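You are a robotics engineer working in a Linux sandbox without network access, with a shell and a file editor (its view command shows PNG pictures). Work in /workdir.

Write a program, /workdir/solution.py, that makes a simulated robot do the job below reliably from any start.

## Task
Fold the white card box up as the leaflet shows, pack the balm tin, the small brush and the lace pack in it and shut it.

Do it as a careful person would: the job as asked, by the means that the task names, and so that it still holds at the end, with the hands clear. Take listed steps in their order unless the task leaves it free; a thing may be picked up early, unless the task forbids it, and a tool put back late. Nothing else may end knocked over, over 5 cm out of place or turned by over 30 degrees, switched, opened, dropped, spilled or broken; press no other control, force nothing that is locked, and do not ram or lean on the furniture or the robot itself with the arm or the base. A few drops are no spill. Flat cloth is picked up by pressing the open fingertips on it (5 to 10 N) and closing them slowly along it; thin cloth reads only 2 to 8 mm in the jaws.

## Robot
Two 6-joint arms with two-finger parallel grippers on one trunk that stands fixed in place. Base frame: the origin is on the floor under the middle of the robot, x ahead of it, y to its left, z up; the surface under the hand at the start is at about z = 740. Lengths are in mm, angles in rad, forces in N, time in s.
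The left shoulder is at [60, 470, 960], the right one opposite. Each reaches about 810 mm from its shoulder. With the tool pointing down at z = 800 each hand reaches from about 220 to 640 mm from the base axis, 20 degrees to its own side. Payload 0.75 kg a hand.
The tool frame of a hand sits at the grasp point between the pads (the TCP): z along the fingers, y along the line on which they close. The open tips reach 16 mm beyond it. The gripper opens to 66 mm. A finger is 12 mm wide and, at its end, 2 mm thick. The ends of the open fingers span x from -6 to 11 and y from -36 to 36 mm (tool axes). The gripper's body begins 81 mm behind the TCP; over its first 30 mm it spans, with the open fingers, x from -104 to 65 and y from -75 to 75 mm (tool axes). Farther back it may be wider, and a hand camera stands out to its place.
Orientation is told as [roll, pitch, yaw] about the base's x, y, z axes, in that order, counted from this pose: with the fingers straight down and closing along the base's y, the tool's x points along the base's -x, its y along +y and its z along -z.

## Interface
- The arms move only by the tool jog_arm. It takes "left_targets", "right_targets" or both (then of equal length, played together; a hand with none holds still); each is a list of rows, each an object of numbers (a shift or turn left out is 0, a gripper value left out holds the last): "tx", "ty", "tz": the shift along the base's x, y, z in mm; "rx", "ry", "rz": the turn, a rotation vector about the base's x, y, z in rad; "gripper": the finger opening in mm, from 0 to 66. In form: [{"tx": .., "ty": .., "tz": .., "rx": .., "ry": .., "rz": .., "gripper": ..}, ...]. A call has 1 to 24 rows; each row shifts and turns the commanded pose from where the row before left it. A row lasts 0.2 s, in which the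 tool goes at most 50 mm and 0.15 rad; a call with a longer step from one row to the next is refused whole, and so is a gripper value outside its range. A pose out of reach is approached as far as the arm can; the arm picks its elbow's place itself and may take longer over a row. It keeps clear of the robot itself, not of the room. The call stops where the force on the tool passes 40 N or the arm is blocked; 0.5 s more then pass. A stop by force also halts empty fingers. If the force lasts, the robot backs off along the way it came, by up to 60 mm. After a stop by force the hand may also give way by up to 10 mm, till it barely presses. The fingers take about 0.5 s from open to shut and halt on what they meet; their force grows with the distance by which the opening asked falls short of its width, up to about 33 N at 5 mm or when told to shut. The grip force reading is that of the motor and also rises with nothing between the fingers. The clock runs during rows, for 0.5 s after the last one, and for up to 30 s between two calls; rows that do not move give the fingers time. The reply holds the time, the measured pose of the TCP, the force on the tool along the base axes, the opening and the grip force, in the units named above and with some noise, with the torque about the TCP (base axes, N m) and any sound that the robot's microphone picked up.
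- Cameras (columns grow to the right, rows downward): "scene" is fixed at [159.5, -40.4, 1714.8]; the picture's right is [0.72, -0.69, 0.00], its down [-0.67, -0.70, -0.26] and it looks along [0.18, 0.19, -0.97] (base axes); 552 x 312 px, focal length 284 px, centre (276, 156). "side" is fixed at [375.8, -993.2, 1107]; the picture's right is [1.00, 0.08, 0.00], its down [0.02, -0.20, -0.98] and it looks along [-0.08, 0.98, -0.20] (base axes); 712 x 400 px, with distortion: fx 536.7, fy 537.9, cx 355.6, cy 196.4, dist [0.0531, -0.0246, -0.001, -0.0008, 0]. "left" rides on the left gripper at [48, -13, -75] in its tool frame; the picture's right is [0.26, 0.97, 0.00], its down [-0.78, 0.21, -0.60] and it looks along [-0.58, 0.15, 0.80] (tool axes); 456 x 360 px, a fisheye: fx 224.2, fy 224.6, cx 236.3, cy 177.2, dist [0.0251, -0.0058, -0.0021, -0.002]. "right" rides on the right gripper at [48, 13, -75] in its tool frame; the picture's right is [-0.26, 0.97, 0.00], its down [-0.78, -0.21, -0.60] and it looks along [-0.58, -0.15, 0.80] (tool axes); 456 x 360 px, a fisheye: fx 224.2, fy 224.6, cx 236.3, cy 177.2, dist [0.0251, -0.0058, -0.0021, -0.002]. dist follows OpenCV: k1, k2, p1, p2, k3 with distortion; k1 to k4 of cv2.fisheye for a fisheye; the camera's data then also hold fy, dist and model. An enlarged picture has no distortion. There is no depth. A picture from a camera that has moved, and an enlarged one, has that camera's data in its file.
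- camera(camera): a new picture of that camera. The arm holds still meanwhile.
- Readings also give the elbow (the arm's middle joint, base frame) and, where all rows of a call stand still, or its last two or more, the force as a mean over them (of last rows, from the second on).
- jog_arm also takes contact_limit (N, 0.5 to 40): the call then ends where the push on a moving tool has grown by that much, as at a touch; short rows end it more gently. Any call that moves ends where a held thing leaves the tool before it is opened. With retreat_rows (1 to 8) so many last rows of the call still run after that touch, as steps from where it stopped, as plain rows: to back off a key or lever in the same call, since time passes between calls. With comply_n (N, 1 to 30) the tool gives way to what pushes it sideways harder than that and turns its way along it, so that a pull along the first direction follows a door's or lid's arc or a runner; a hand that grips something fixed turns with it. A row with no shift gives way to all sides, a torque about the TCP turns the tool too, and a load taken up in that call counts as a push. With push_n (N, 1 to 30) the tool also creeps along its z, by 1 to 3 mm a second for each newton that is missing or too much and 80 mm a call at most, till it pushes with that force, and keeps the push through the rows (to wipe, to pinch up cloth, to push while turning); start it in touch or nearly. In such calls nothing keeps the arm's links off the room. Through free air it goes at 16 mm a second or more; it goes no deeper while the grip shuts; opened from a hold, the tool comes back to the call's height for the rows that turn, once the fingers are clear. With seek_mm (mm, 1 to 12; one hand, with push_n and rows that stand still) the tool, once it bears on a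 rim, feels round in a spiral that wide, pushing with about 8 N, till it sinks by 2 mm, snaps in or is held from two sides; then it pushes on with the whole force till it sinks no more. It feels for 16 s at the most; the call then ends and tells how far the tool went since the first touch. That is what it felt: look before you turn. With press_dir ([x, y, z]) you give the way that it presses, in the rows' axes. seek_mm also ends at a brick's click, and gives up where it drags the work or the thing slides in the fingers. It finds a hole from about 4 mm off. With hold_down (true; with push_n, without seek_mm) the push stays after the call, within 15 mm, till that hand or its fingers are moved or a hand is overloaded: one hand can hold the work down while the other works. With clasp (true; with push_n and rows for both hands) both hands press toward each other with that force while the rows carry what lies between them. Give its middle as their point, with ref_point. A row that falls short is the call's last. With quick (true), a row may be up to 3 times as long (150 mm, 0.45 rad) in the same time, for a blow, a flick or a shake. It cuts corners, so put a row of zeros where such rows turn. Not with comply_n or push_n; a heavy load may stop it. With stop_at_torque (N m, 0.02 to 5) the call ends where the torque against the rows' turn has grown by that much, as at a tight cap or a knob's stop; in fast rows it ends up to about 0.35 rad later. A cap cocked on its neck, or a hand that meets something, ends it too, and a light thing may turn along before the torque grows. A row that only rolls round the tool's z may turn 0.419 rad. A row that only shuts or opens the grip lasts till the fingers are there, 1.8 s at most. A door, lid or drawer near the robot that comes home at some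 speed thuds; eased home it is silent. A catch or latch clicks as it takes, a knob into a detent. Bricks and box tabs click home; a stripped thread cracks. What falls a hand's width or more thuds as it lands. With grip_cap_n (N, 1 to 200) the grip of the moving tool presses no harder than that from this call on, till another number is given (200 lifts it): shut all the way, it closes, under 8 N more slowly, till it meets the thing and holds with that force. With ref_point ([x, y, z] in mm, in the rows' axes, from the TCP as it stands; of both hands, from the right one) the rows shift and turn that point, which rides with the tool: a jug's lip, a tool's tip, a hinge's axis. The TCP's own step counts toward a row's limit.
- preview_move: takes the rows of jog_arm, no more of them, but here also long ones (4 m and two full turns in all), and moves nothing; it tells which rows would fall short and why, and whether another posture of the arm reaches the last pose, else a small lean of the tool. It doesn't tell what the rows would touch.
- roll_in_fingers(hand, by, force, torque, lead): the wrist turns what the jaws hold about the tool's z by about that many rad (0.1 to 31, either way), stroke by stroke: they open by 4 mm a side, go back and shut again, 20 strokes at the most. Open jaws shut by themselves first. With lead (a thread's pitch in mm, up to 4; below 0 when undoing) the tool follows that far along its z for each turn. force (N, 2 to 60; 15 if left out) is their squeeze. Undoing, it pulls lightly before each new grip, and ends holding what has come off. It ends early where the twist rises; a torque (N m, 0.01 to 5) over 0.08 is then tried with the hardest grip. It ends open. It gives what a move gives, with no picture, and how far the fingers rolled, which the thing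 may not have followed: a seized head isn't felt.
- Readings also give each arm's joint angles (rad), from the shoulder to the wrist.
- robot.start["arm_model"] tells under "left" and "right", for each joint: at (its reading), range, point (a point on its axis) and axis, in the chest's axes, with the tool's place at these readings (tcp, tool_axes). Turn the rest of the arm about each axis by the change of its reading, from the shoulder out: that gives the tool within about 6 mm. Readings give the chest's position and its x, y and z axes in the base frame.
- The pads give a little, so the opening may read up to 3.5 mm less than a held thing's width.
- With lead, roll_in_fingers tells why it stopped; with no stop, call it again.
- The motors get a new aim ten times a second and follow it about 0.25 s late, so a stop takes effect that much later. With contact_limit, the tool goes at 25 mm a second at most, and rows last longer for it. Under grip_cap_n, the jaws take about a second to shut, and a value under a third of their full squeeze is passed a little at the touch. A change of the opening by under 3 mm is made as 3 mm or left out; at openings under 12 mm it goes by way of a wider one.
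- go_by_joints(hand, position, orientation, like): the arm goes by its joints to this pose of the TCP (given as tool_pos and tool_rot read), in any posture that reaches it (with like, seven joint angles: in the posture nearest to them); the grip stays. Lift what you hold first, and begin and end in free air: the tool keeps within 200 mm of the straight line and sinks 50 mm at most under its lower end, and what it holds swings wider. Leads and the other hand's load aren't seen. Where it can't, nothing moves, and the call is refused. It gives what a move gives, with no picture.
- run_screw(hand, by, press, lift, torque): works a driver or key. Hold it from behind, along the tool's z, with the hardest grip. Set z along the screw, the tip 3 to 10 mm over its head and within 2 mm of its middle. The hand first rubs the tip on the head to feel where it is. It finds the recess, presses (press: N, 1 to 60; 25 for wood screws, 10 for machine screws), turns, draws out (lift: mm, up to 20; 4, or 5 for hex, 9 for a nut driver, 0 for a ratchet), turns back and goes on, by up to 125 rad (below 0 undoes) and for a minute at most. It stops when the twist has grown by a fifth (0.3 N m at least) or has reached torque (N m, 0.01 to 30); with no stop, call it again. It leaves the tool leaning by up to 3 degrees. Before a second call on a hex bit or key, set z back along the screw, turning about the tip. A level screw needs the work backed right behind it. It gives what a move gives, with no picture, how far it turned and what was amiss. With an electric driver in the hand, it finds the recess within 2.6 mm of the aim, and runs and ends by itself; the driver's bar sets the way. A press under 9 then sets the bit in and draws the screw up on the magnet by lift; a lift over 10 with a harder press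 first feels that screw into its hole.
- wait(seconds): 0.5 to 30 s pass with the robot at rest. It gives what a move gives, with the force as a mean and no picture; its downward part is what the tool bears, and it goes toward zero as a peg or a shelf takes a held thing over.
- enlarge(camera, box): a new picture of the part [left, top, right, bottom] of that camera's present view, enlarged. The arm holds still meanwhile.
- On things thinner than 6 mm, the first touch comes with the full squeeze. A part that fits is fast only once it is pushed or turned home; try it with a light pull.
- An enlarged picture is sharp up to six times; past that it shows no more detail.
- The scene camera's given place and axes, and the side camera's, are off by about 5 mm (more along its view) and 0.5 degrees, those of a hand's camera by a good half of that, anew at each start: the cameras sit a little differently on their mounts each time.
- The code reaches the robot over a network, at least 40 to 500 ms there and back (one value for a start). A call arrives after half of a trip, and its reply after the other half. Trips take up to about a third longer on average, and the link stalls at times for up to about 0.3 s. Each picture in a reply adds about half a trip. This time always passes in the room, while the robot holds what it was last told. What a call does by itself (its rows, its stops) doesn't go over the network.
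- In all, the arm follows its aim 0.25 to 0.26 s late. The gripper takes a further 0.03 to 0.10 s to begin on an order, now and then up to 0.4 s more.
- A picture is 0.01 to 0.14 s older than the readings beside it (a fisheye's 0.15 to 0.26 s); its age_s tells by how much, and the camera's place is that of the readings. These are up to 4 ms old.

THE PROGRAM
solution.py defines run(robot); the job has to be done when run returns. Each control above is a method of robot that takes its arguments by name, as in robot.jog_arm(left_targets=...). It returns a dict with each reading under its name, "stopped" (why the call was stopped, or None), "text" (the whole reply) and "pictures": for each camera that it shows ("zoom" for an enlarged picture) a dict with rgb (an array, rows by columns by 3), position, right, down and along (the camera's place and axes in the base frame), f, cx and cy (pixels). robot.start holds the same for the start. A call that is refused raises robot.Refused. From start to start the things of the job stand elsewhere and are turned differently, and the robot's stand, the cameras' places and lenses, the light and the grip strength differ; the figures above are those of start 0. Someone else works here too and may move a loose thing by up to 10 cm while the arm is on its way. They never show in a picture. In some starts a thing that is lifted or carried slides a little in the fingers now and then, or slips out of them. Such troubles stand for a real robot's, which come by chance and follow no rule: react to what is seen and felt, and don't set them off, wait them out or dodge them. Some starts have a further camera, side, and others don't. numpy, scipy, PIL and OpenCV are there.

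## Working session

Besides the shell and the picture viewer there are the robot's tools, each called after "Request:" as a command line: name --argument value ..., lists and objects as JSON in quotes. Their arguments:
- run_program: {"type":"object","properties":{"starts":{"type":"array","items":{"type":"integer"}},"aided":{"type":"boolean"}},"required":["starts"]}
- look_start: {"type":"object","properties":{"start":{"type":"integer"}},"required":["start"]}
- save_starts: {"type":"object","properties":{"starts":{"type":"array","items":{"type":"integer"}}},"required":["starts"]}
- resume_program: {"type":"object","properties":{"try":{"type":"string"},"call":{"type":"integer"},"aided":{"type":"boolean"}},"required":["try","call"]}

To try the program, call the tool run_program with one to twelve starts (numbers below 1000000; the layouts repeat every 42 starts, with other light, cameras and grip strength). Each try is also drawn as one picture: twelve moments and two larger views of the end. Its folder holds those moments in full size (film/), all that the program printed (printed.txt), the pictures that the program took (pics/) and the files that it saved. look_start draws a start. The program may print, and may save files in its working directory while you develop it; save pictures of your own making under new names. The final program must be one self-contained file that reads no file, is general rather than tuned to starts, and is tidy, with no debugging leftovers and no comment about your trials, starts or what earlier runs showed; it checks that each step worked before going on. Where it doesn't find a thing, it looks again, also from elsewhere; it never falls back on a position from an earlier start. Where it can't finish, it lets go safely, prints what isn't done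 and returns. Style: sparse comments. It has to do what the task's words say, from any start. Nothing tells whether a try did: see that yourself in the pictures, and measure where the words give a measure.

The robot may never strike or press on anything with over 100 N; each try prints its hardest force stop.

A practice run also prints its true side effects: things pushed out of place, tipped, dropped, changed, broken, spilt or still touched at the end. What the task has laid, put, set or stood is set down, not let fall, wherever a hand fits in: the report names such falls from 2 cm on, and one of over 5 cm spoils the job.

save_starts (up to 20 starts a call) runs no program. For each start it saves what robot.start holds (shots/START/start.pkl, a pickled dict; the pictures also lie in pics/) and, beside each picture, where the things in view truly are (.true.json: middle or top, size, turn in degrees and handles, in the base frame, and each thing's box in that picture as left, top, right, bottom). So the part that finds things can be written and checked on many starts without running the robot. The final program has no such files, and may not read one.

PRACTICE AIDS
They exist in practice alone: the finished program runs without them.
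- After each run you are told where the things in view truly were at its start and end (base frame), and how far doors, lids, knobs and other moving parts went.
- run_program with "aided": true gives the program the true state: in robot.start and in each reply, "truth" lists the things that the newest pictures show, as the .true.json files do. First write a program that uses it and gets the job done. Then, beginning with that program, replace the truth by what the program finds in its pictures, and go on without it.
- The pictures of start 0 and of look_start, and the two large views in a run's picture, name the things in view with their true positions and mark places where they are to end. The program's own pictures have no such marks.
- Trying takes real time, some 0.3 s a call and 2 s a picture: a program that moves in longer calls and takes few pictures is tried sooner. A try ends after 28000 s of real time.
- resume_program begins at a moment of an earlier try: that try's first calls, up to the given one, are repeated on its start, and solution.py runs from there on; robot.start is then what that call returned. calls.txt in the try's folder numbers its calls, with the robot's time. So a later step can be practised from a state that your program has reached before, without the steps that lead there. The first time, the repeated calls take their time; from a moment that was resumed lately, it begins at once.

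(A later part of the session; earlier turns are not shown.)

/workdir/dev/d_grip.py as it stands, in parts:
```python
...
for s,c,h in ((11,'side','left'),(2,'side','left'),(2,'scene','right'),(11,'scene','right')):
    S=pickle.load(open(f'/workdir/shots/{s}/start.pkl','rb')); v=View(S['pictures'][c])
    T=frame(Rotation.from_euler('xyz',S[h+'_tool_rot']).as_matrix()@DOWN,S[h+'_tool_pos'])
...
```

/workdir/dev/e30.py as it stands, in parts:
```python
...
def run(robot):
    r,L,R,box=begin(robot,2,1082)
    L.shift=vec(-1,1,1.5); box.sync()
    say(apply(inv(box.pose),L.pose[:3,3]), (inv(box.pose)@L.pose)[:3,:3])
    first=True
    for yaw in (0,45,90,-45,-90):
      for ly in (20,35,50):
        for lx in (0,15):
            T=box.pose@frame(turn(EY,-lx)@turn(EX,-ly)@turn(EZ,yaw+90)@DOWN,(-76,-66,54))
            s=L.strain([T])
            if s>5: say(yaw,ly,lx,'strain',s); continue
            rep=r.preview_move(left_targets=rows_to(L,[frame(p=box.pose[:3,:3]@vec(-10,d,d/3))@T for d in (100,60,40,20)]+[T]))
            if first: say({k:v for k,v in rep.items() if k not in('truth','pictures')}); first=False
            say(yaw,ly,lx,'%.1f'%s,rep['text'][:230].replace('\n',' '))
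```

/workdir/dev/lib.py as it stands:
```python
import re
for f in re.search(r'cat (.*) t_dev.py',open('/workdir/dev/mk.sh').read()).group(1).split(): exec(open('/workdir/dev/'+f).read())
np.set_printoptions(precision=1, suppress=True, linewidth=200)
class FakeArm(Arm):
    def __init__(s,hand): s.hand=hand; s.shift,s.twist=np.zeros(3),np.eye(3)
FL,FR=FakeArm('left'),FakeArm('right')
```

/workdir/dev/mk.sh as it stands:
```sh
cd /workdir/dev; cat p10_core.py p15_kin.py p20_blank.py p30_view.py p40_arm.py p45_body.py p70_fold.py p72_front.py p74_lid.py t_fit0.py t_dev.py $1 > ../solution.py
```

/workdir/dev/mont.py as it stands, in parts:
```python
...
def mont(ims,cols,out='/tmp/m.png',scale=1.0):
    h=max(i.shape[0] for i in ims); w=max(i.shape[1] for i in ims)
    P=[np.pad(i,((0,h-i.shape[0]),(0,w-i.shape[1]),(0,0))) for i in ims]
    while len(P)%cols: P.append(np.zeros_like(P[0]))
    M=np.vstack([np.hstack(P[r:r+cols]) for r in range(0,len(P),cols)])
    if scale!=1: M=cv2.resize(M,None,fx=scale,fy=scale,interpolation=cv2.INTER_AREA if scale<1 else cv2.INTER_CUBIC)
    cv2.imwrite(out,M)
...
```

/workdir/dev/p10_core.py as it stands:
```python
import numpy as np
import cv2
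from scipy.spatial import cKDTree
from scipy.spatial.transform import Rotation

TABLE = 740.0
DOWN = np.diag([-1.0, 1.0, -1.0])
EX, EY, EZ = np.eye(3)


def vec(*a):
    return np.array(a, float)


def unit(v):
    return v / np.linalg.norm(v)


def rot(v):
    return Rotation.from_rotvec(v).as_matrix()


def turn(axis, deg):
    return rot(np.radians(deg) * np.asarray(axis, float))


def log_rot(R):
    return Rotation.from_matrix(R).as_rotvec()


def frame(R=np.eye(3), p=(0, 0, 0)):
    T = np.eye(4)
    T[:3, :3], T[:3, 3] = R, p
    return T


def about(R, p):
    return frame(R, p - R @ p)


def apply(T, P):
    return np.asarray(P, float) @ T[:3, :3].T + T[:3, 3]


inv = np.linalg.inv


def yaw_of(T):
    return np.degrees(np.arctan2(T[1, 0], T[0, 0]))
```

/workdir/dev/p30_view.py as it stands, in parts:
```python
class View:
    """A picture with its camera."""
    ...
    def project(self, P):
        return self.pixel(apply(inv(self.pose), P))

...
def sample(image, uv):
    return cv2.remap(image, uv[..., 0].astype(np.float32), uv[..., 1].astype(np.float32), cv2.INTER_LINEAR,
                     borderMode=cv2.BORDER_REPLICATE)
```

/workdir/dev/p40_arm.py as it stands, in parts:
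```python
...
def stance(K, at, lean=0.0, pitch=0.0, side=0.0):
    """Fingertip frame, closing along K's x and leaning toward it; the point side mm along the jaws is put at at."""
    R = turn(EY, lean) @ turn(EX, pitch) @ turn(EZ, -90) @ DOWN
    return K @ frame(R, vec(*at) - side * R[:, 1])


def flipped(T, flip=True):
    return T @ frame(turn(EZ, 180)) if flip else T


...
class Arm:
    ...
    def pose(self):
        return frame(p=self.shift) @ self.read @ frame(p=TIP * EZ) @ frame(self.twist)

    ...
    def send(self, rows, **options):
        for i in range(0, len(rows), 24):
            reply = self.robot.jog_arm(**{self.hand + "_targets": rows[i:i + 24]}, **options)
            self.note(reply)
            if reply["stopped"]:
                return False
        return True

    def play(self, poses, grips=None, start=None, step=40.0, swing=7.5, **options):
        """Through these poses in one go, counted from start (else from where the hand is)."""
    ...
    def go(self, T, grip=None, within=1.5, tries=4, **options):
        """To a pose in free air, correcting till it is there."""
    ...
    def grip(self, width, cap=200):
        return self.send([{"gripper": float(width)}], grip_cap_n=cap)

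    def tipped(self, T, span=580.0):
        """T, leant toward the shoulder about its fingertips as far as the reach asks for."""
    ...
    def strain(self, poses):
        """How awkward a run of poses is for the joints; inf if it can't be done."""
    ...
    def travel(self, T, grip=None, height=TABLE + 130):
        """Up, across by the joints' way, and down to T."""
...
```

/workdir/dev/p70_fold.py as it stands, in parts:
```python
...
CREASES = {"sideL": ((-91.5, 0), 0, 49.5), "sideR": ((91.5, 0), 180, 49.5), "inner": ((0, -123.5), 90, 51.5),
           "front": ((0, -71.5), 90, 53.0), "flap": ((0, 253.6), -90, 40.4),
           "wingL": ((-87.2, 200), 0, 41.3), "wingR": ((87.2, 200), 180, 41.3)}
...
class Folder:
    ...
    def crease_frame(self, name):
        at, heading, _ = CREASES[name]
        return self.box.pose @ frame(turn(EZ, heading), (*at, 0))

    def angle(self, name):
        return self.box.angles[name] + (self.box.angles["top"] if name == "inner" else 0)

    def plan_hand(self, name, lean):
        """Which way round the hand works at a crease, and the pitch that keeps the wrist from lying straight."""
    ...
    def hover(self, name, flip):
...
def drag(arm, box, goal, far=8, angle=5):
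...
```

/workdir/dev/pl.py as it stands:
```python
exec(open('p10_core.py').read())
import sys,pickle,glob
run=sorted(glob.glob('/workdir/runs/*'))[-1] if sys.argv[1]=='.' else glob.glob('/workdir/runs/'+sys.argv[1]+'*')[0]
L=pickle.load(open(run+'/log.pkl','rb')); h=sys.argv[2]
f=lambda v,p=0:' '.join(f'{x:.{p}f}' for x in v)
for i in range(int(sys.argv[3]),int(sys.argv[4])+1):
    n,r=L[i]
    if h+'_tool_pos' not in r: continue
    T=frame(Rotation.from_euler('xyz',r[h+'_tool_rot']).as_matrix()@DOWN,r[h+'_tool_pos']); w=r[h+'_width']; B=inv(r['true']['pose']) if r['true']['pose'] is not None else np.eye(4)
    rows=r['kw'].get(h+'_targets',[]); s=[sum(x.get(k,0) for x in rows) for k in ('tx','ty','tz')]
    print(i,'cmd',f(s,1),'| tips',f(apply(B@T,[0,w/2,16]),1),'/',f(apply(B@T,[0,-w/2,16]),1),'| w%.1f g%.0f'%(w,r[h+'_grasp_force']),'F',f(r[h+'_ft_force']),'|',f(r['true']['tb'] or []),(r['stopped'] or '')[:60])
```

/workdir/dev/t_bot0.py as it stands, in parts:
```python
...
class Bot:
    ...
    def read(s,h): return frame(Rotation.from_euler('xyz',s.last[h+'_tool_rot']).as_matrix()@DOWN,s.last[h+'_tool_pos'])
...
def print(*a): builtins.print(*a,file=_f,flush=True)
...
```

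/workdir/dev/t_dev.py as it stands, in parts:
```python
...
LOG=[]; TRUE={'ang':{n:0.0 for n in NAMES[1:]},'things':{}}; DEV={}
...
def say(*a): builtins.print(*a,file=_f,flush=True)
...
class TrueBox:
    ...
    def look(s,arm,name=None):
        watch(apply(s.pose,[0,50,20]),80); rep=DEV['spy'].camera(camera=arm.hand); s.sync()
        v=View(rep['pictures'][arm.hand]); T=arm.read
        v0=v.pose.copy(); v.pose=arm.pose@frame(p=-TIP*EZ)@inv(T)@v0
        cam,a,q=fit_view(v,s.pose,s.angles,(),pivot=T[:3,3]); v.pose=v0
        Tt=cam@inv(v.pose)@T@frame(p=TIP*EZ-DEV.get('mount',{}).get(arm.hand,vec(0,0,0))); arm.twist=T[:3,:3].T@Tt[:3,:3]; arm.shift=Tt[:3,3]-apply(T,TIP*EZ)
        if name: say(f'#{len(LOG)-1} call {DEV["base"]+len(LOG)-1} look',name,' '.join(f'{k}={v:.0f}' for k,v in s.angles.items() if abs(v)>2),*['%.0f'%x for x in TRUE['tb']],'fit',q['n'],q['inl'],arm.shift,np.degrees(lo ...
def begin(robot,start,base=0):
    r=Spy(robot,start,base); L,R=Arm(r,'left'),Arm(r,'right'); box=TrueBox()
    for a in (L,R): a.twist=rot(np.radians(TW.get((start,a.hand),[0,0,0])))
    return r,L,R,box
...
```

```bash
cd /workdir/runs; cat 041*/out.txt | cut -c1-170 | head -70; cat 041*/printed.txt | tail -30 | cut -c1-200
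```

```text
#11 call 1188 look L front=90 top=79 inner=100 sideR=89 fearR=90 bearR=79 sideL=89 fearL=90 bearL=62 367 84 741 -10 0 fit 142 142 [ 0.1 -3.2  1.7] [ 0.1  0.5 -4.4]
False 0
#17 call 1194 look wingL front=90 top=79 inner=100 sideR=89 fearR=90 bearR=79 sideL=89 fearL=90 bearL=62 367 84 741 -10 0 fit 189 173 [-2.4  1.5  1. ] [-0.1 -0.  -4.4]
#25 peak [-12.    0.3  14.3] w0.0 g0 Fz2 | front=90 top=79 inner=100 sideR=89 fearR=90 bearR=79 sideL=89 fearL=90 bearL=62 wingL=0 | 366 85 742 -10 0
#30 call 1207 look wingL front=90 top=79 inner=100 sideR=89 fearR=90 bearR=79 sideL=89 fearL=90 bearL=62 374 84 741 -10 0 fit 190 178 [-2.3  1.7  1.2] [-0.   0.  -4.5]
#40 peak [-12.9   0.1  12.9] w16.3 g0 Fz3 | wingL=10 | 374 84 742 -10 0
#45 call 1222 look wingL front=90 top=79 inner=100 sideR=89 fearR=90 bearR=79 sideL=89 fearL=90 bearL=62 wingL=10 383 83 741 -10 0 fit 192 179 [-2.2  2.1  1.7] [ 0.1 -0. 
#63 peak [-0.3 -1.2 20.5] w51.3 g8 Fz22 | wingL=66 | 384 82 742 -10 0
#68 call 1245 look wingL front=90 top=79 inner=100 sideR=89 fearR=90 bearR=79 sideL=89 fearL=90 bearL=62 wingL=35 384 82 742 -10 0 fit 179 168 [-2.   1.   1.3] [ 0.1  0.1
#85 peak [14.1 -2.6  8. ] w10.8 g0 Fz19 | wingL=144 | 388 79 742 -11 0
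#90 call 1267 look wingL front=90 top=79 inner=100 sideR=89 fearR=90 bearR=79 sideL=89 fearL=90 bearL=62 wingL=77 396 79 742 -11 0 fit 159 146 [-0.9  0.9  2.8] [ 0.4  0.2
#111 peak [20.1 -0.6 10.9] w16.6 g0 Fz18 | wingL=143 | 397 77 742 -12 0
#116 call 1293 look wingL front=90 top=79 inner=100 sideR=89 fearR=90 bearR=79 sideL=89 fearL=90 bearL=62 wingL=82 403 76 742 -12 0 fit 141 126 [0.5 2.  2. ] [ 0.1  0.2 -
#137 peak [25.4 -0.8 10.1] w16.3 g0 Fz19 | wingL=151 | 405 74 742 -12 0
#142 call 1319 look wingL front=90 top=79 inner=100 sideR=89 fearR=90 bearR=79 sideL=89 fearL=90 bearL=62 wingL=88 408 75 742 -12 0 fit 176 161 [0.9 2.6 1.8] [ 0.1  0.2 -
MARK wingL call 1319
True -0.5
#147 call 1324 look wingR front=90 top=79 inner=100 sideR=89 fearR=90 bearR=79 sideL=89 fearL=90 bearL=62 wingL=88 408 75 742 -12 0 fit 97 89 [-0.1 -0.5  3.4] [-0.2  1.7 
#163 peak [ 0.9  1.7 10.6] w0.0 g20 Fz2 | wingR=0 wingL=88 | 422 72 742 -12 0
#169 call 1346 look wingR front=90 top=79 inner=100 sideR=89 fearR=90 bearR=79 sideL=89 fearL=90 bearL=62 wingL=88 411 70 742 -10 0 fit 86 80 [-2.7  1.   3.4] [-0.2  2.1 
#183 peak [ 2.8 -0.4 11.4] w0.0 g13 Fz1 | wingR=0 | 422 71 742 -12 0
#189 call 1366 look wingR front=90 top=79 inner=100 sideR=89 fearR=90 bearR=79 sideL=89 fearL=90 bearL=62 wingL=88 412 68 742 -11 0 fit 103 93 [-0.9 -1.   3.7] [-0.4  2.1
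#201 peak [ 3.8  0.  13.3] w0.0 g0 Fz1 | wingR=0 | 423 69 742 -13 0
#207 call 1384 look wingR front=90 top=79 inner=100 sideR=89 fearR=90 bearR=79 sideL=89 fearL=90 bearL=62 wingL=88 412 67 742 -11 0 fit 99 92 [-3.2  0.6  3.9] [-0.4  2.3 
#222 peak [ 3.3 -0.7 10.6] w0.0 g0 Fz3 | wingR=0 | 422 67 742 -13 0
#228 call 1405 look wingR front=90 top=79 inner=100 sideR=89 fearR=90 bearR=79 sideL=89 fearL=90 bearL=62 wingL=88 411 65 742 -11 0 fit 101 89 [-3.2  0.4  2.9] [-0.2  2.1
#243 peak [2.9 1.9 9.9] w0.0 g8 Fz2 | wingR=0 | 421 65 742 -13 0
#249 call 1426 look wingR front=90 top=79 inner=100 sideR=89 fearR=90 bearR=79 sideL=89 fearL=90 bearL=62 wingL=88 411 63 742 -11 0 fit 97 86 [-2.1  0.7  3.8] [-0.4  2.3 
#260 peak [ 4.5 -0.3 12.5] w0.5 g0 Fz2 | wingR=0 | 421 63 742 -14 0
#265 call 1442 look wingR front=90 top=79 inner=100 sideR=89 fearR=90 bearR=79 sideL=89 fearL=90 bearL=62 wingL=88 411 61 742 -12 0 fit 104 96 [-2.   0.   3.4] [-0.3  2. 
#282 peak [ 3.3 -2.  12.9] w0.0 g0 Fz2 | wingR=0 | 422 63 742 -14 0
#288 call 1465 look wingR front=90 top=79 inner=100 sideR=89 fearR=90 bearR=79 sideL=89 fearL=90 bearL=62 wingL=88 412 59 742 -12 0 fit 106 94 [-2.4  0.6  3.6] [-0.3  2.1
#304 peak [ 3.7 -2.5 11. ] w0.0 g18 Fz2 | wingR=0 | 423 60 742 -14 0
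#310 call 1487 look wingR front=90 top=79 inner=100 sideR=89 fearR=90 bearR=79 sideL=89 fearL=90 bearL=62 wingL=88 413 57 742 -12 0 fit 103 94 [-2.8  0.3  3.3] [-0.2  2.1
#324 peak [ 6.  -1.9 10.9] w0.0 g8 Fz1 | wingR=0 | 424 60 742 -15 0
MARK wingR call 1503
True 0
#332 call 1509 look flap front=90 top=79 inner=100 sideR=89 fearR=90 bearR=79 sideL=89 fearL=90 bearL=62 wingL=88 415 58 742 -13 0 fit 103 103 [-2.5  0.4  0.6] [ 0.6 -0. 
#343 peak [-16.7   2.5  15.5] w38.0 g8 Fz10 | flap=43 | 415 60 742 -14 0
#349 call 1526 look flap front=90 top=79 inner=100 flap=17 sideR=89 fearR=90 bearR=79 sideL=89 fearL=90 bearL=62 wingL=88 412 50 741 -14 0 fit 77 76 [-2.1 -0.7 -0.2] [ 0.
#373 peak [-15.7   0.2  14.8] w36.8 g6 Fz20 | flap=54 | 412 41 742 -14 0
#379 call 1556 look flap front=90 top=79 inner=100 flap=31 sideR=89 fearR=90 bearR=79 sideL=89 fearL=90 bearL=62 wingL=88 408 33 742 -14 0 fit 52 52 [-2.4  0.2  0.5] [ 0.
#400 peak [-2.3  1.3 15. ] w37.5 g0 Fz16 | flap=83 | 408 27 742 -14 0
#406 call 1583 look flap front=90 top=79 inner=100 flap=44 sideR=89 fearR=90 bearR=79 sideL=89 fearL=90 bearL=63 wingL=88 406 24 742 -14 0 fit 62 62 [-3.8  0.8 -0.3] [ 0.
MARK flap call 1583
```

```bash
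cd /workdir/dev; python3 pl.py 042 left 173 192 | cut -c1-150; echo; python3 pl.py 041 left 333 343 | cut -c1-150
```

```text
173 cmd -0.4 1.6 -40.6 | tips 133.4 195.8 0.1 / 68.3 201.2 4.4 | w65.5 g0 F -10 4 3 | 401 85 742 -13 0 
174 cmd 1.2 1.9 -1.0 | tips 136.6 196.6 -0.6 / 71.7 201.9 3.9 | w65.3 g0 F -12 5 4 | 401 85 742 -13 0 
175 cmd -2.3 1.9 -0.4 | tips 136.6 196.7 -0.7 / 71.9 202.0 3.8 | w65.1 g0 F 6 -3 5 | 401 85 742 -13 0 
176 cmd -2.4 1.9 -0.3 | tips 136.7 196.7 -0.7 / 71.0 202.2 3.0 | w66.0 g1 F 13 -7 4 | 401 85 742 -13 0 
177 cmd 0.0 0.0 -2.2 | tips 136.5 196.8 -1.0 / 71.4 202.2 2.5 | w65.5 g1 F 9 -4 5 | 401 85 742 -13 0 
178 cmd 0.0 0.0 -2.0 | tips 136.6 196.8 -1.0 / 71.6 202.2 2.4 | w65.3 g0 F 7 -4 6 | 401 85 742 -13 0 
179 cmd 0.0 0.0 -1.7 | tips 136.6 196.7 -1.1 / 71.8 202.1 2.3 | w65.1 g0 F 4 -2 7 | 401 85 742 -13 0 
180 cmd 0.0 0.0 -1.4 | tips 136.7 196.8 -1.1 / 72.1 202.1 2.2 | w64.9 g0 F 4 -3 10 | 401 85 742 -13 0 
181 cmd 0.0 0.0 -1.0 | tips 136.7 196.8 -1.2 / 72.1 202.1 2.1 | w64.9 g0 F 3 -2 11 | 401 85 742 -13 0 
182 cmd 0.0 0.0 -1.0 | tips 136.7 196.8 -1.2 / 72.4 202.1 1.9 | w64.6 g0 F 4 -4 12 | 401 85 742 -13 0 
183 cmd 0.0 0.0 -1.0 | tips 136.8 196.8 -0.9 / 72.7 202.1 2.1 | w64.4 g0 F 1 -2 14 | 401 85 742 -13 0 
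184 cmd 0.0 0.0 0.0 | tips 128.3 196.8 -0.7 / 74.3 201.1 1.8 | w54.3 g8 F 1 -1 12 | 404 85 742 -13 0 
185 cmd -1.2 0.1 -0.1 | tips 127.9 196.9 3.4 / 74.0 201.1 1.6 | w54.1 g8 F 2 -2 17 | 404 85 742 -13 0 
187 cmd -2.0 -0.4 1.7 | tips 126.4 196.7 8.6 / 73.4 200.8 1.5 | w53.6 g9 F -6 2 18 | 405 85 742 -13 0 
189 cmd -2.7 -0.4 2.2 | tips 112.3 197.9 11.9 / 74.0 201.1 1.7 | w39.8 g1 F -0 -1 17 | 412 83 742 -13 0 
191 cmd -3.1 -0.4 0.9 | tips 90.4 198.1 8.3 / 75.3 199.3 2.1 | w16.3 g0 F -1 -2 11 | 422 82 741 -13 0 

333 cmd 7.2 -3.8 -51.6 | tips 2.5 299.8 28.7 / -2.0 235.7 31.9 | w64.4 g0 F -6 2 3 | 415 58 742 -13 0 
334 cmd 2.1 -0.9 -26.0 | tips 6.0 299.2 2.6 / 1.4 235.0 5.8 | w64.4 g0 F -6 2 2 | 415 58 742 -13 0 
335 cmd 0.0 0.0 -2.6 | tips 8.5 299.0 0.7 / 3.8 234.8 4.0 | w64.4 g0 F -1 0 4 | 415 58 742 -13 0 
336 cmd 0.0 0.0 -2.4 | tips 9.2 299.2 -0.9 / 4.4 234.9 2.4 | w64.6 g0 F -2 1 6 | 415 58 742 -13 0 
337 cmd 0.0 0.0 -1.6 | tips 9.2 299.2 -1.0 / 4.5 234.9 2.3 | w64.6 g0 F -5 2 10 | 415 58 742 -13 0 
338 cmd 0.0 0.0 -1.0 | tips 9.2 299.4 -1.0 / 4.7 235.0 2.2 | w64.6 g0 F -5 2 11 | 415 58 742 -13 0 
339 cmd 0.0 0.0 -1.0 | tips 9.2 299.4 -1.1 / 4.9 235.0 2.2 | w64.6 g0 F -7 2 13 | 415 58 742 -13 0 
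340 cmd 0.0 0.0 0.0 | tips 8.9 294.6 -1.2 / 6.2 242.4 1.6 | w52.4 g9 F -4 3 14 | 416 62 742 -13 0 
341 cmd -2.2 -9.5 10.0 | tips 11.0 289.4 21.7 / 8.4 248.2 2.6 | w45.5 g4 F -5 4 11 | 415 61 742 -13 0 
342 cmd -1.5 -6.4 1.6 | tips 5.8 285.4 26.8 / 4.1 255.7 3.1 | w38.0 g8 F -6 7 10 | 415 60 742 -14 0 
```

```bash
cd /workdir/dev; cat d_lay.py rect.py mont.py; ls /workdir/shots/3 /workdir/shots/3/pics; python3 -c "
import json
j=json.load(open('/workdir/shots/3/pics/000_scene.true.json'))
print(json.dumps(j)[:1800])"
```

```text
exec(open('p10_core.py').read()+open('p20_blank.py').read())
import json,glob
from mont import mont
def truth(s):
    T={}
    for f in glob.glob(f'/workdir/shots/{s}/pics/*.true.json'):
        for t in json.load(open(f))['things']: T[t['name']]=t
    return T
if __name__=='__main__':
  ims=[]
  for s in range(40):
    T=truth(s); im=np.full((150,250,3),255,np.uint8); px=lambda P:np.round(np.c_[(680-P[:,1])/4,(750-P[:,0])/4]).astype(np.int32)
    t=T['white card box']; B=frame(turn(EZ,t['yaw']),t['centre'])
    for n in NAMES: cv2.polylines(im,[px(apply(B,[(*p,0) for p in PANELS[n][3]]))],True,(90,90,90),1)
    for n,c in (('balm tin',(0,150,0)),('small brush',(0,80,160)),('lace pack',(255,0,0))):
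        if n in T:
            t=T[n]; a,b=np.array(t['size'][:2])/2
            cv2.fillPoly(im,[px(apply(frame(turn(EZ,t['yaw']),t['centre']),[(a,b,0),(-a,b,0),(-a,-b,0),(a,-b,0)]))],c)
    for n,t in T.items():
        if 'leaflet' in n: 
            cv2.circle(im,tuple(px(np.array([t['centre']]))[0]),4,(0,0,255),-1)
    cv2.ellipse(im,tuple(px(np.array([[60,-470]]))[0]),(186,186),0,0,360,(200,0,200),1)
    cv2.ellipse(im,tuple(px(np.array([[60,470]]))[0]),(150,150),0,0,360,(0,200,200),1)
    cv2.line(im,(0,142),(250,142),(0,0,0),1); cv2.rectangle(im,(0,0),(249,149),(200,200,200)); cv2.putText(im,str(s),(2,12),0,.45,(0,0,0),1); ims.append(im)
  mont(ims,6); print([n for n in T])
import cv2,json,numpy as np
def proj(c,P):
    d=P-np.array(c['position']); X=d@np.array(c['right']);Y=d@np.array(c['down']);Z=d@np.array(c['along'])
    return c['f']*X/Z+c['cx'],c['f']*Y/Z+c['cy']
a=np.radians(9.0); S=3.4
ys,xs=np.meshgrid(np.arange(310,-190,-1/S),np.arange(150,-150,-1/S))
P=np.stack([316+xs*np.cos(a)-ys*np.sin(a),292+xs*np.sin(a)+ys*np.cos(a),0*xs+743],-1)
out=None
for k in (6,7,8):
    c=json.load(open(f'../runs/003_start3/pics/00{k}_zoom.json')); im=cv2.imread(f'../runs/003_start3/pics/00{k}_zoom.png')
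    u,v=proj(c,P); r=cv2.remap(im,(u-.5).astype('f'),(v-.5).astype('f'),cv2.INTER_CUBIC)
    m=(u>2)&(v>2)&(u<550)&(v<310)
    if out is None: out=r
    out[m]=r[m]
out=cv2.convertScaleAbs(out,alpha=1.5)
for y in range(-180,310,20):
    X=int((310-y)*S); cv2.line(out,(X,0),(X,12),(0,0,255)); cv2.putText(out,str(y),(X-12,24),0,.4,(0,255,255))
for x in range(-140,150,20):
    Y=int((150-x)*S); cv2.line(out,(0,Y),(12,Y),(0,0,255)); cv2.putText(out,str(x),(14,Y+4),0,.4,(0,255,255))
cv2.imwrite('/tmp/m.png',out)
import sys,cv2,numpy as np,glob
def mont(ims,cols,out='/tmp/m.png',scale=1.0):
    h=max(i.shape[0] for i in ims); w=max(i.shape[1] for i in ims)
    P=[np.pad(i,((0,h-i.shape[0]),(0,w-i.shape[1]),(0,0))) for i in ims]
    while len(P)%cols: P.append(np.zeros_like(P[0]))
    M=np.vstack([np.hstack(P[r:r+cols]) for r in range(0,len(P),cols)])
    if scale!=1: M=cv2.resize(M,None,fx=scale,fy=scale,interpolation=cv2.INTER_AREA if scale<1 else cv2.INTER_CUBIC)
    cv2.imwrite(out,M)
if __name__=='__main__':
    cols=int(sys.argv[1]); sc=float(sys.argv[2]); ims=[]
    for f in sys.argv[3:]:
        i=cv2.imread(f); cv2.putText(i,f.split('/')[-1][:-4],(3,14),0,0.5,(0,255,255),1); ims.append(i)
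    mont(ims,cols,scale=sc)
/workdir/shots/3:
pics
start.pkl

/workdir/shots/3/pics:
000_left.json
000_left.png
000_left.true.json
000_right.json
000_right.png
000_right.true.json
000_scene.json
000_scene.png
000_scene.true.json
000_side.json
000_side.png
000_side.true.json
{"time_s": 0.0, "things": [{"name": "white card box", "centre": [316.0, 292.0, 741.0], "size": [183.0, 143.0, 3.0], "yaw": 9.0, "tilt": 0, "foot_top_z": [740.0, 743.0], "box": [118, 157, 181, 220]}, {"name": "balm tin", "centre": [581.0, 108.0, 750.0], "size": [52.0, 52.0, 20.0], "yaw": 166.0, "tilt": 0, "foot_top_z": [740.0, 760.0], "box": [229, 116, 246, 133]}, {"name": "white card box inside", "top": [316.0, 294.0, 743.0], "size": [156.0, 106.0], "yaw": 9.0}, {"name": "small brush", "centre": [306.0, -41.0, 750.0], "size": [100.0, 32.0, 20.0], "yaw": -138.0, "tilt": 0, "foot_top_z": [740.0, 760.0], "box": [247, 201, 271, 236]}, {"name": "lace pack", "centre": [473.0, 85.0, 749.0], "size": [85.0, 36.0, 19.0], "yaw": -113.0, "tilt": 0, "foot_top_z": [740.0, 759.0], "box": [220, 143, 249, 169]}, {"name": "white card box back wall", "centre": [302.0, 387.0, 741.0], "moves": "turns", "axis": [0.99, 0.15, 0.0], "pivot": [305.0, 363.0, 741.0], "now": -0.0, "shut_open": [90.0, 0.0], "box": [101, 155, 135, 215]}, {"name": "white card box right back ear", "centre": [416.0, 404.0, 741.0], "handles": [[409.0, 424.0, 741.0]], "moves": "turns", "axis": [0.99, 0.15, 0.0], "pivot": [421.0, 377.0, 741.0], "now": 0.0, "shut_open": [90.0, 0.0], "box": [118, 142, 140, 156]}, {"name": "white card box lid", "centre": [288.0, 477.0, 741.0], "moves": "turns", "axis": [0.99, 0.15, 0.0], "pivot": [298.0, 411.0, 741.0], "now": -0.0, "shut_open": [90.0, 0.0], "box": [57, 152, 118, 212]}, {"name": "white card box right lid wing",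 "centre": [392.0, 496.0, 741.0], "handles": [[404.0, 510.0, 741.0]], "moves": "turns", "axis": [0.15, -0.99, 0.0], "pivot": [374.0, 491.0, 741.0], "now": 0.0, "shut_open": [90.0, 0.0], "box": [78, 141, 117, 156]}, {"name": "white card box right side", "centre": [431.0, 
```

```bash
cd /workdir/dev; cat > d5.py <<'E'
exec(open('lib.py').read())
import pickle,sys
from mont import mont
ims=[]
for s in range(int(sys.argv[1]),int(sys.argv[2])):
    v=View(pickle.load(open(f'/workdir/shots/{s}/start.pkl','rb'))['pictures']['scene'])
    ys,xs=np.meshgrid(np.arange(760,-560,-4.0),np.arange(860,80,-4.0))
    im=sample(v.rgb,v.project(np.stack([xs,ys,0*xs+740],-1)))[:,:,::-1].copy()
    im=np.clip(im*(220/np.percentile(im,98)),0,255).astype(np.uint8)
    for x in (200,300,400,500,600,700): cv2.line(im,(0,(860-x)//4),(6,(860-x)//4),(0,0,255)); cv2.line(im,(323,(860-x)//4),(330,(860-x)//4),(0,0,255))
    for y in range(-400,700,200): cv2.line(im,((760-y)//4,0),((760-y)//4,6+6*(y==0)),(0,0,255))
    cv2.putText(im,str(s),(10,24),0,.6,(0,255,255),2); ims.append(im)
mont(ims,4)
E
python3 d5.py 0 20
```

```text
(no output)
```

View /tmp/m.png

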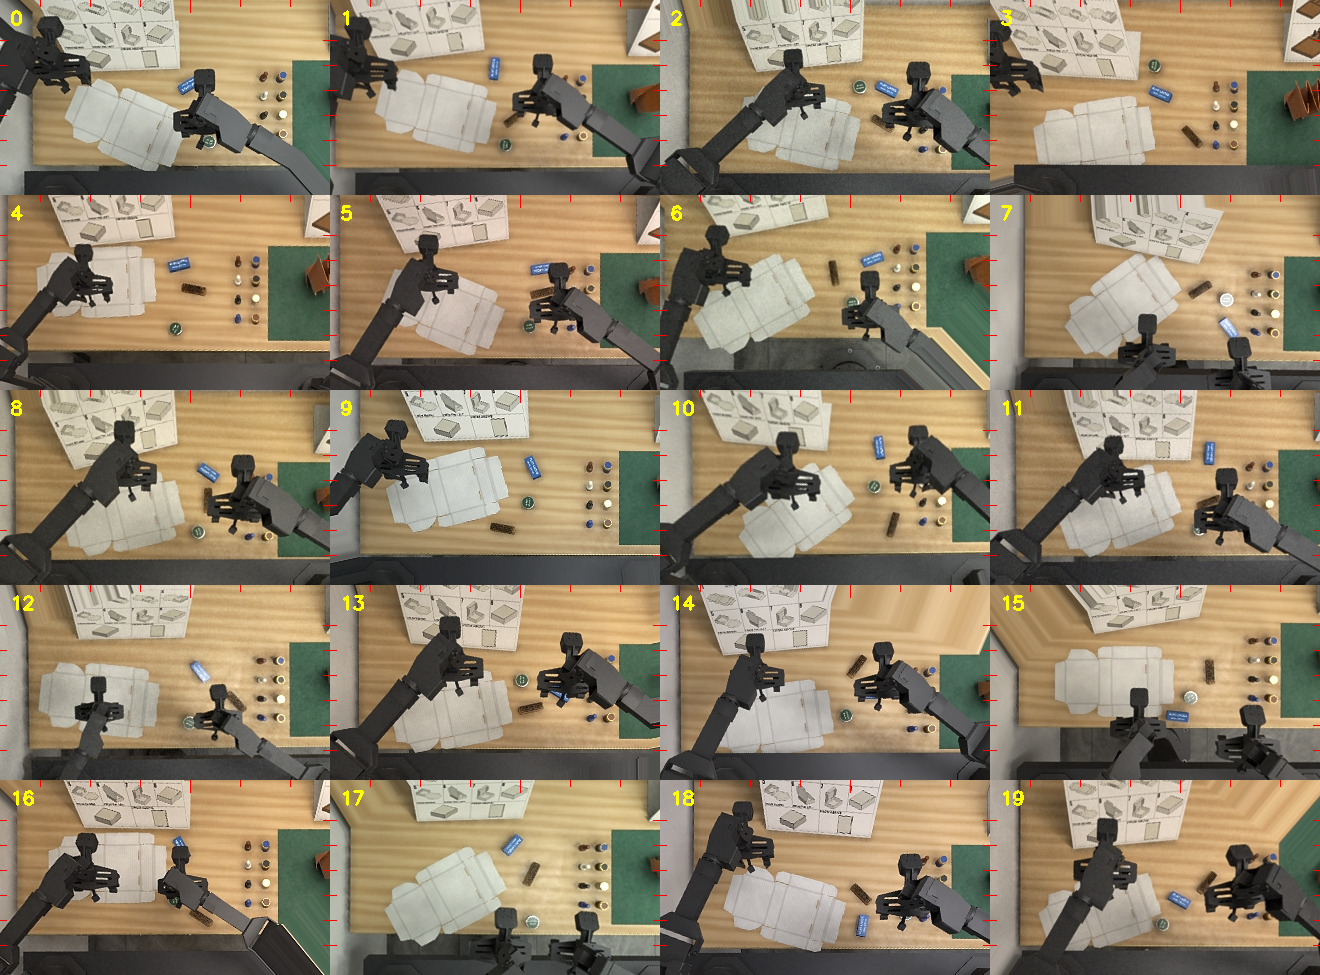

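```bash
cd /workdir/dev; cat > e34.py <<'E'
import time
def tips(arm,flip):
    T=arm.pose; s=-1 if flip else 1
    return apply(T,s*EY*arm.width/2),apply(T,-s*EY*arm.width/2)
def press(arm,force):
    for _ in range(14):
        if arm.force[2]>=force-1: break
        arm.send([{'tz':-float(np.clip((force-arm.force[2])/2.2,1,5))}])
def lift(F,name,flip,pitch,cap,extra):
    arm,K,width=F.arm,F.crease_frame(name),CREASES[name][2]
    pin=61.5-width
    def hand(z,a,opening): return flipped(stance(K,(pin,0,z),a,max(a,0)*pitch,opening/2),flip)
    arm.play([hand(32,2,66)]); arm.go(hand(9,2,66),within=1.5,tries=3)
    press(arm,12); zi=tips(arm,flip)[0][2]; f1=arm.force[2]; d1=tips(arm,flip)[1][2]-zi
    arm.play([hand(1,-8,66)],start=hand(0,2,66),swing=3.6); zo=tips(arm,flip)[1][2]; f2=arm.force[2]; d2=zo-tips(arm,flip)[0][2]
    eps=np.degrees((zo+3-zi)/66)
    lean=eps-2.6-extra
    up=66*np.radians(lean+8)
    arm.play([hand(-up-0.5,lean,66)],start=hand(0,-8,66),swing=3.6); press(arm,17)
    a,b=tips(arm,flip); s='eps %.1f zi %.1f F %.0f %.0f d %.1f %.1f | in %.1f out %.1f F%.0f'%(eps,zi-743,f1,f2,d1,d2,a[2]-zi,b[2]-zo,arm.force[2])
    arm.grip(0,cap); planned=arm.width; ws=['%.0f/%.0f/%.0f'%(arm.width,arm.squeeze,arm.force[2])]; q=[]
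    for to in (3,10,17,24,31,38):
        if arm.width<width-8: break
        ease=np.clip((arm.force[2]-24)/2.5,-3,1.5)
        arm.play([hand(ease,to,planned)],start=hand(0,lean,planned),swing=3.6)
        lean,planned=to,arm.width; ws.append('%.0f/%.0f/%.0f'%(arm.width,arm.squeeze,arm.force[2])); q.append(arm.joints[4])
    openings=list(np.arange(arm.width,66,5.0))+[66]
    arm.play([hand(8+min(k,4),lean*(1-0.7*k/len(openings)),w) for k,w in enumerate(openings)],openings,start=hand(0,lean,planned))
    arm.play([hand(65,0,66)])
    return s+' | '+' '.join(ws)+' q5 %.2f'%min(q+[9])
def run(robot):
    t0=time.time(); r,L,R,box=begin(robot,None); DEV['quiet']=True
    L.travel(L.tipped(stance(box.pose,(0,0,110))),66); box.look(L,'L')
    T=box.pose.copy(); T[1,3]=max(T[1,3]-40,200); T[0,3]=max(T[0,3],400+2*max(0,yaw_of(T)))
    drag(L,box,T,15,50)
    F=Folder(L,box); k=int(abs(robot.start['left_tool_pos'][0]*10))
    for name in ('wingR','wingL','flap','sideR','sideL','inner'):
        for _ in range(3):
            flip,pitch=F.plan_hand(name,36)
            if L.strain([flipped(stance(F.crease_frame(name),(0,0,0),a,a*pitch),flip) for a in (0,36)])==np.inf: say('RES',name,'out of reach'); break
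            if _==0 or 1: F.hover(name,flip)
            k+=1; cap,extra=((6,0.4),(10,0.4),(6,1.2),(10,1.2))[k%4]
            s=lift(F,name,flip,pitch,cap,extra); box.look(L)
            say('RES',name,cap,extra,'p',pitch,'rest %.0f'%F.angle(name),s)
            if F.angle(name)>9: break
    say('RES time',t0%10000,time.time()%10000,len(LOG))
E
sh mk.sh e34.py
```

```text
(no output)
```

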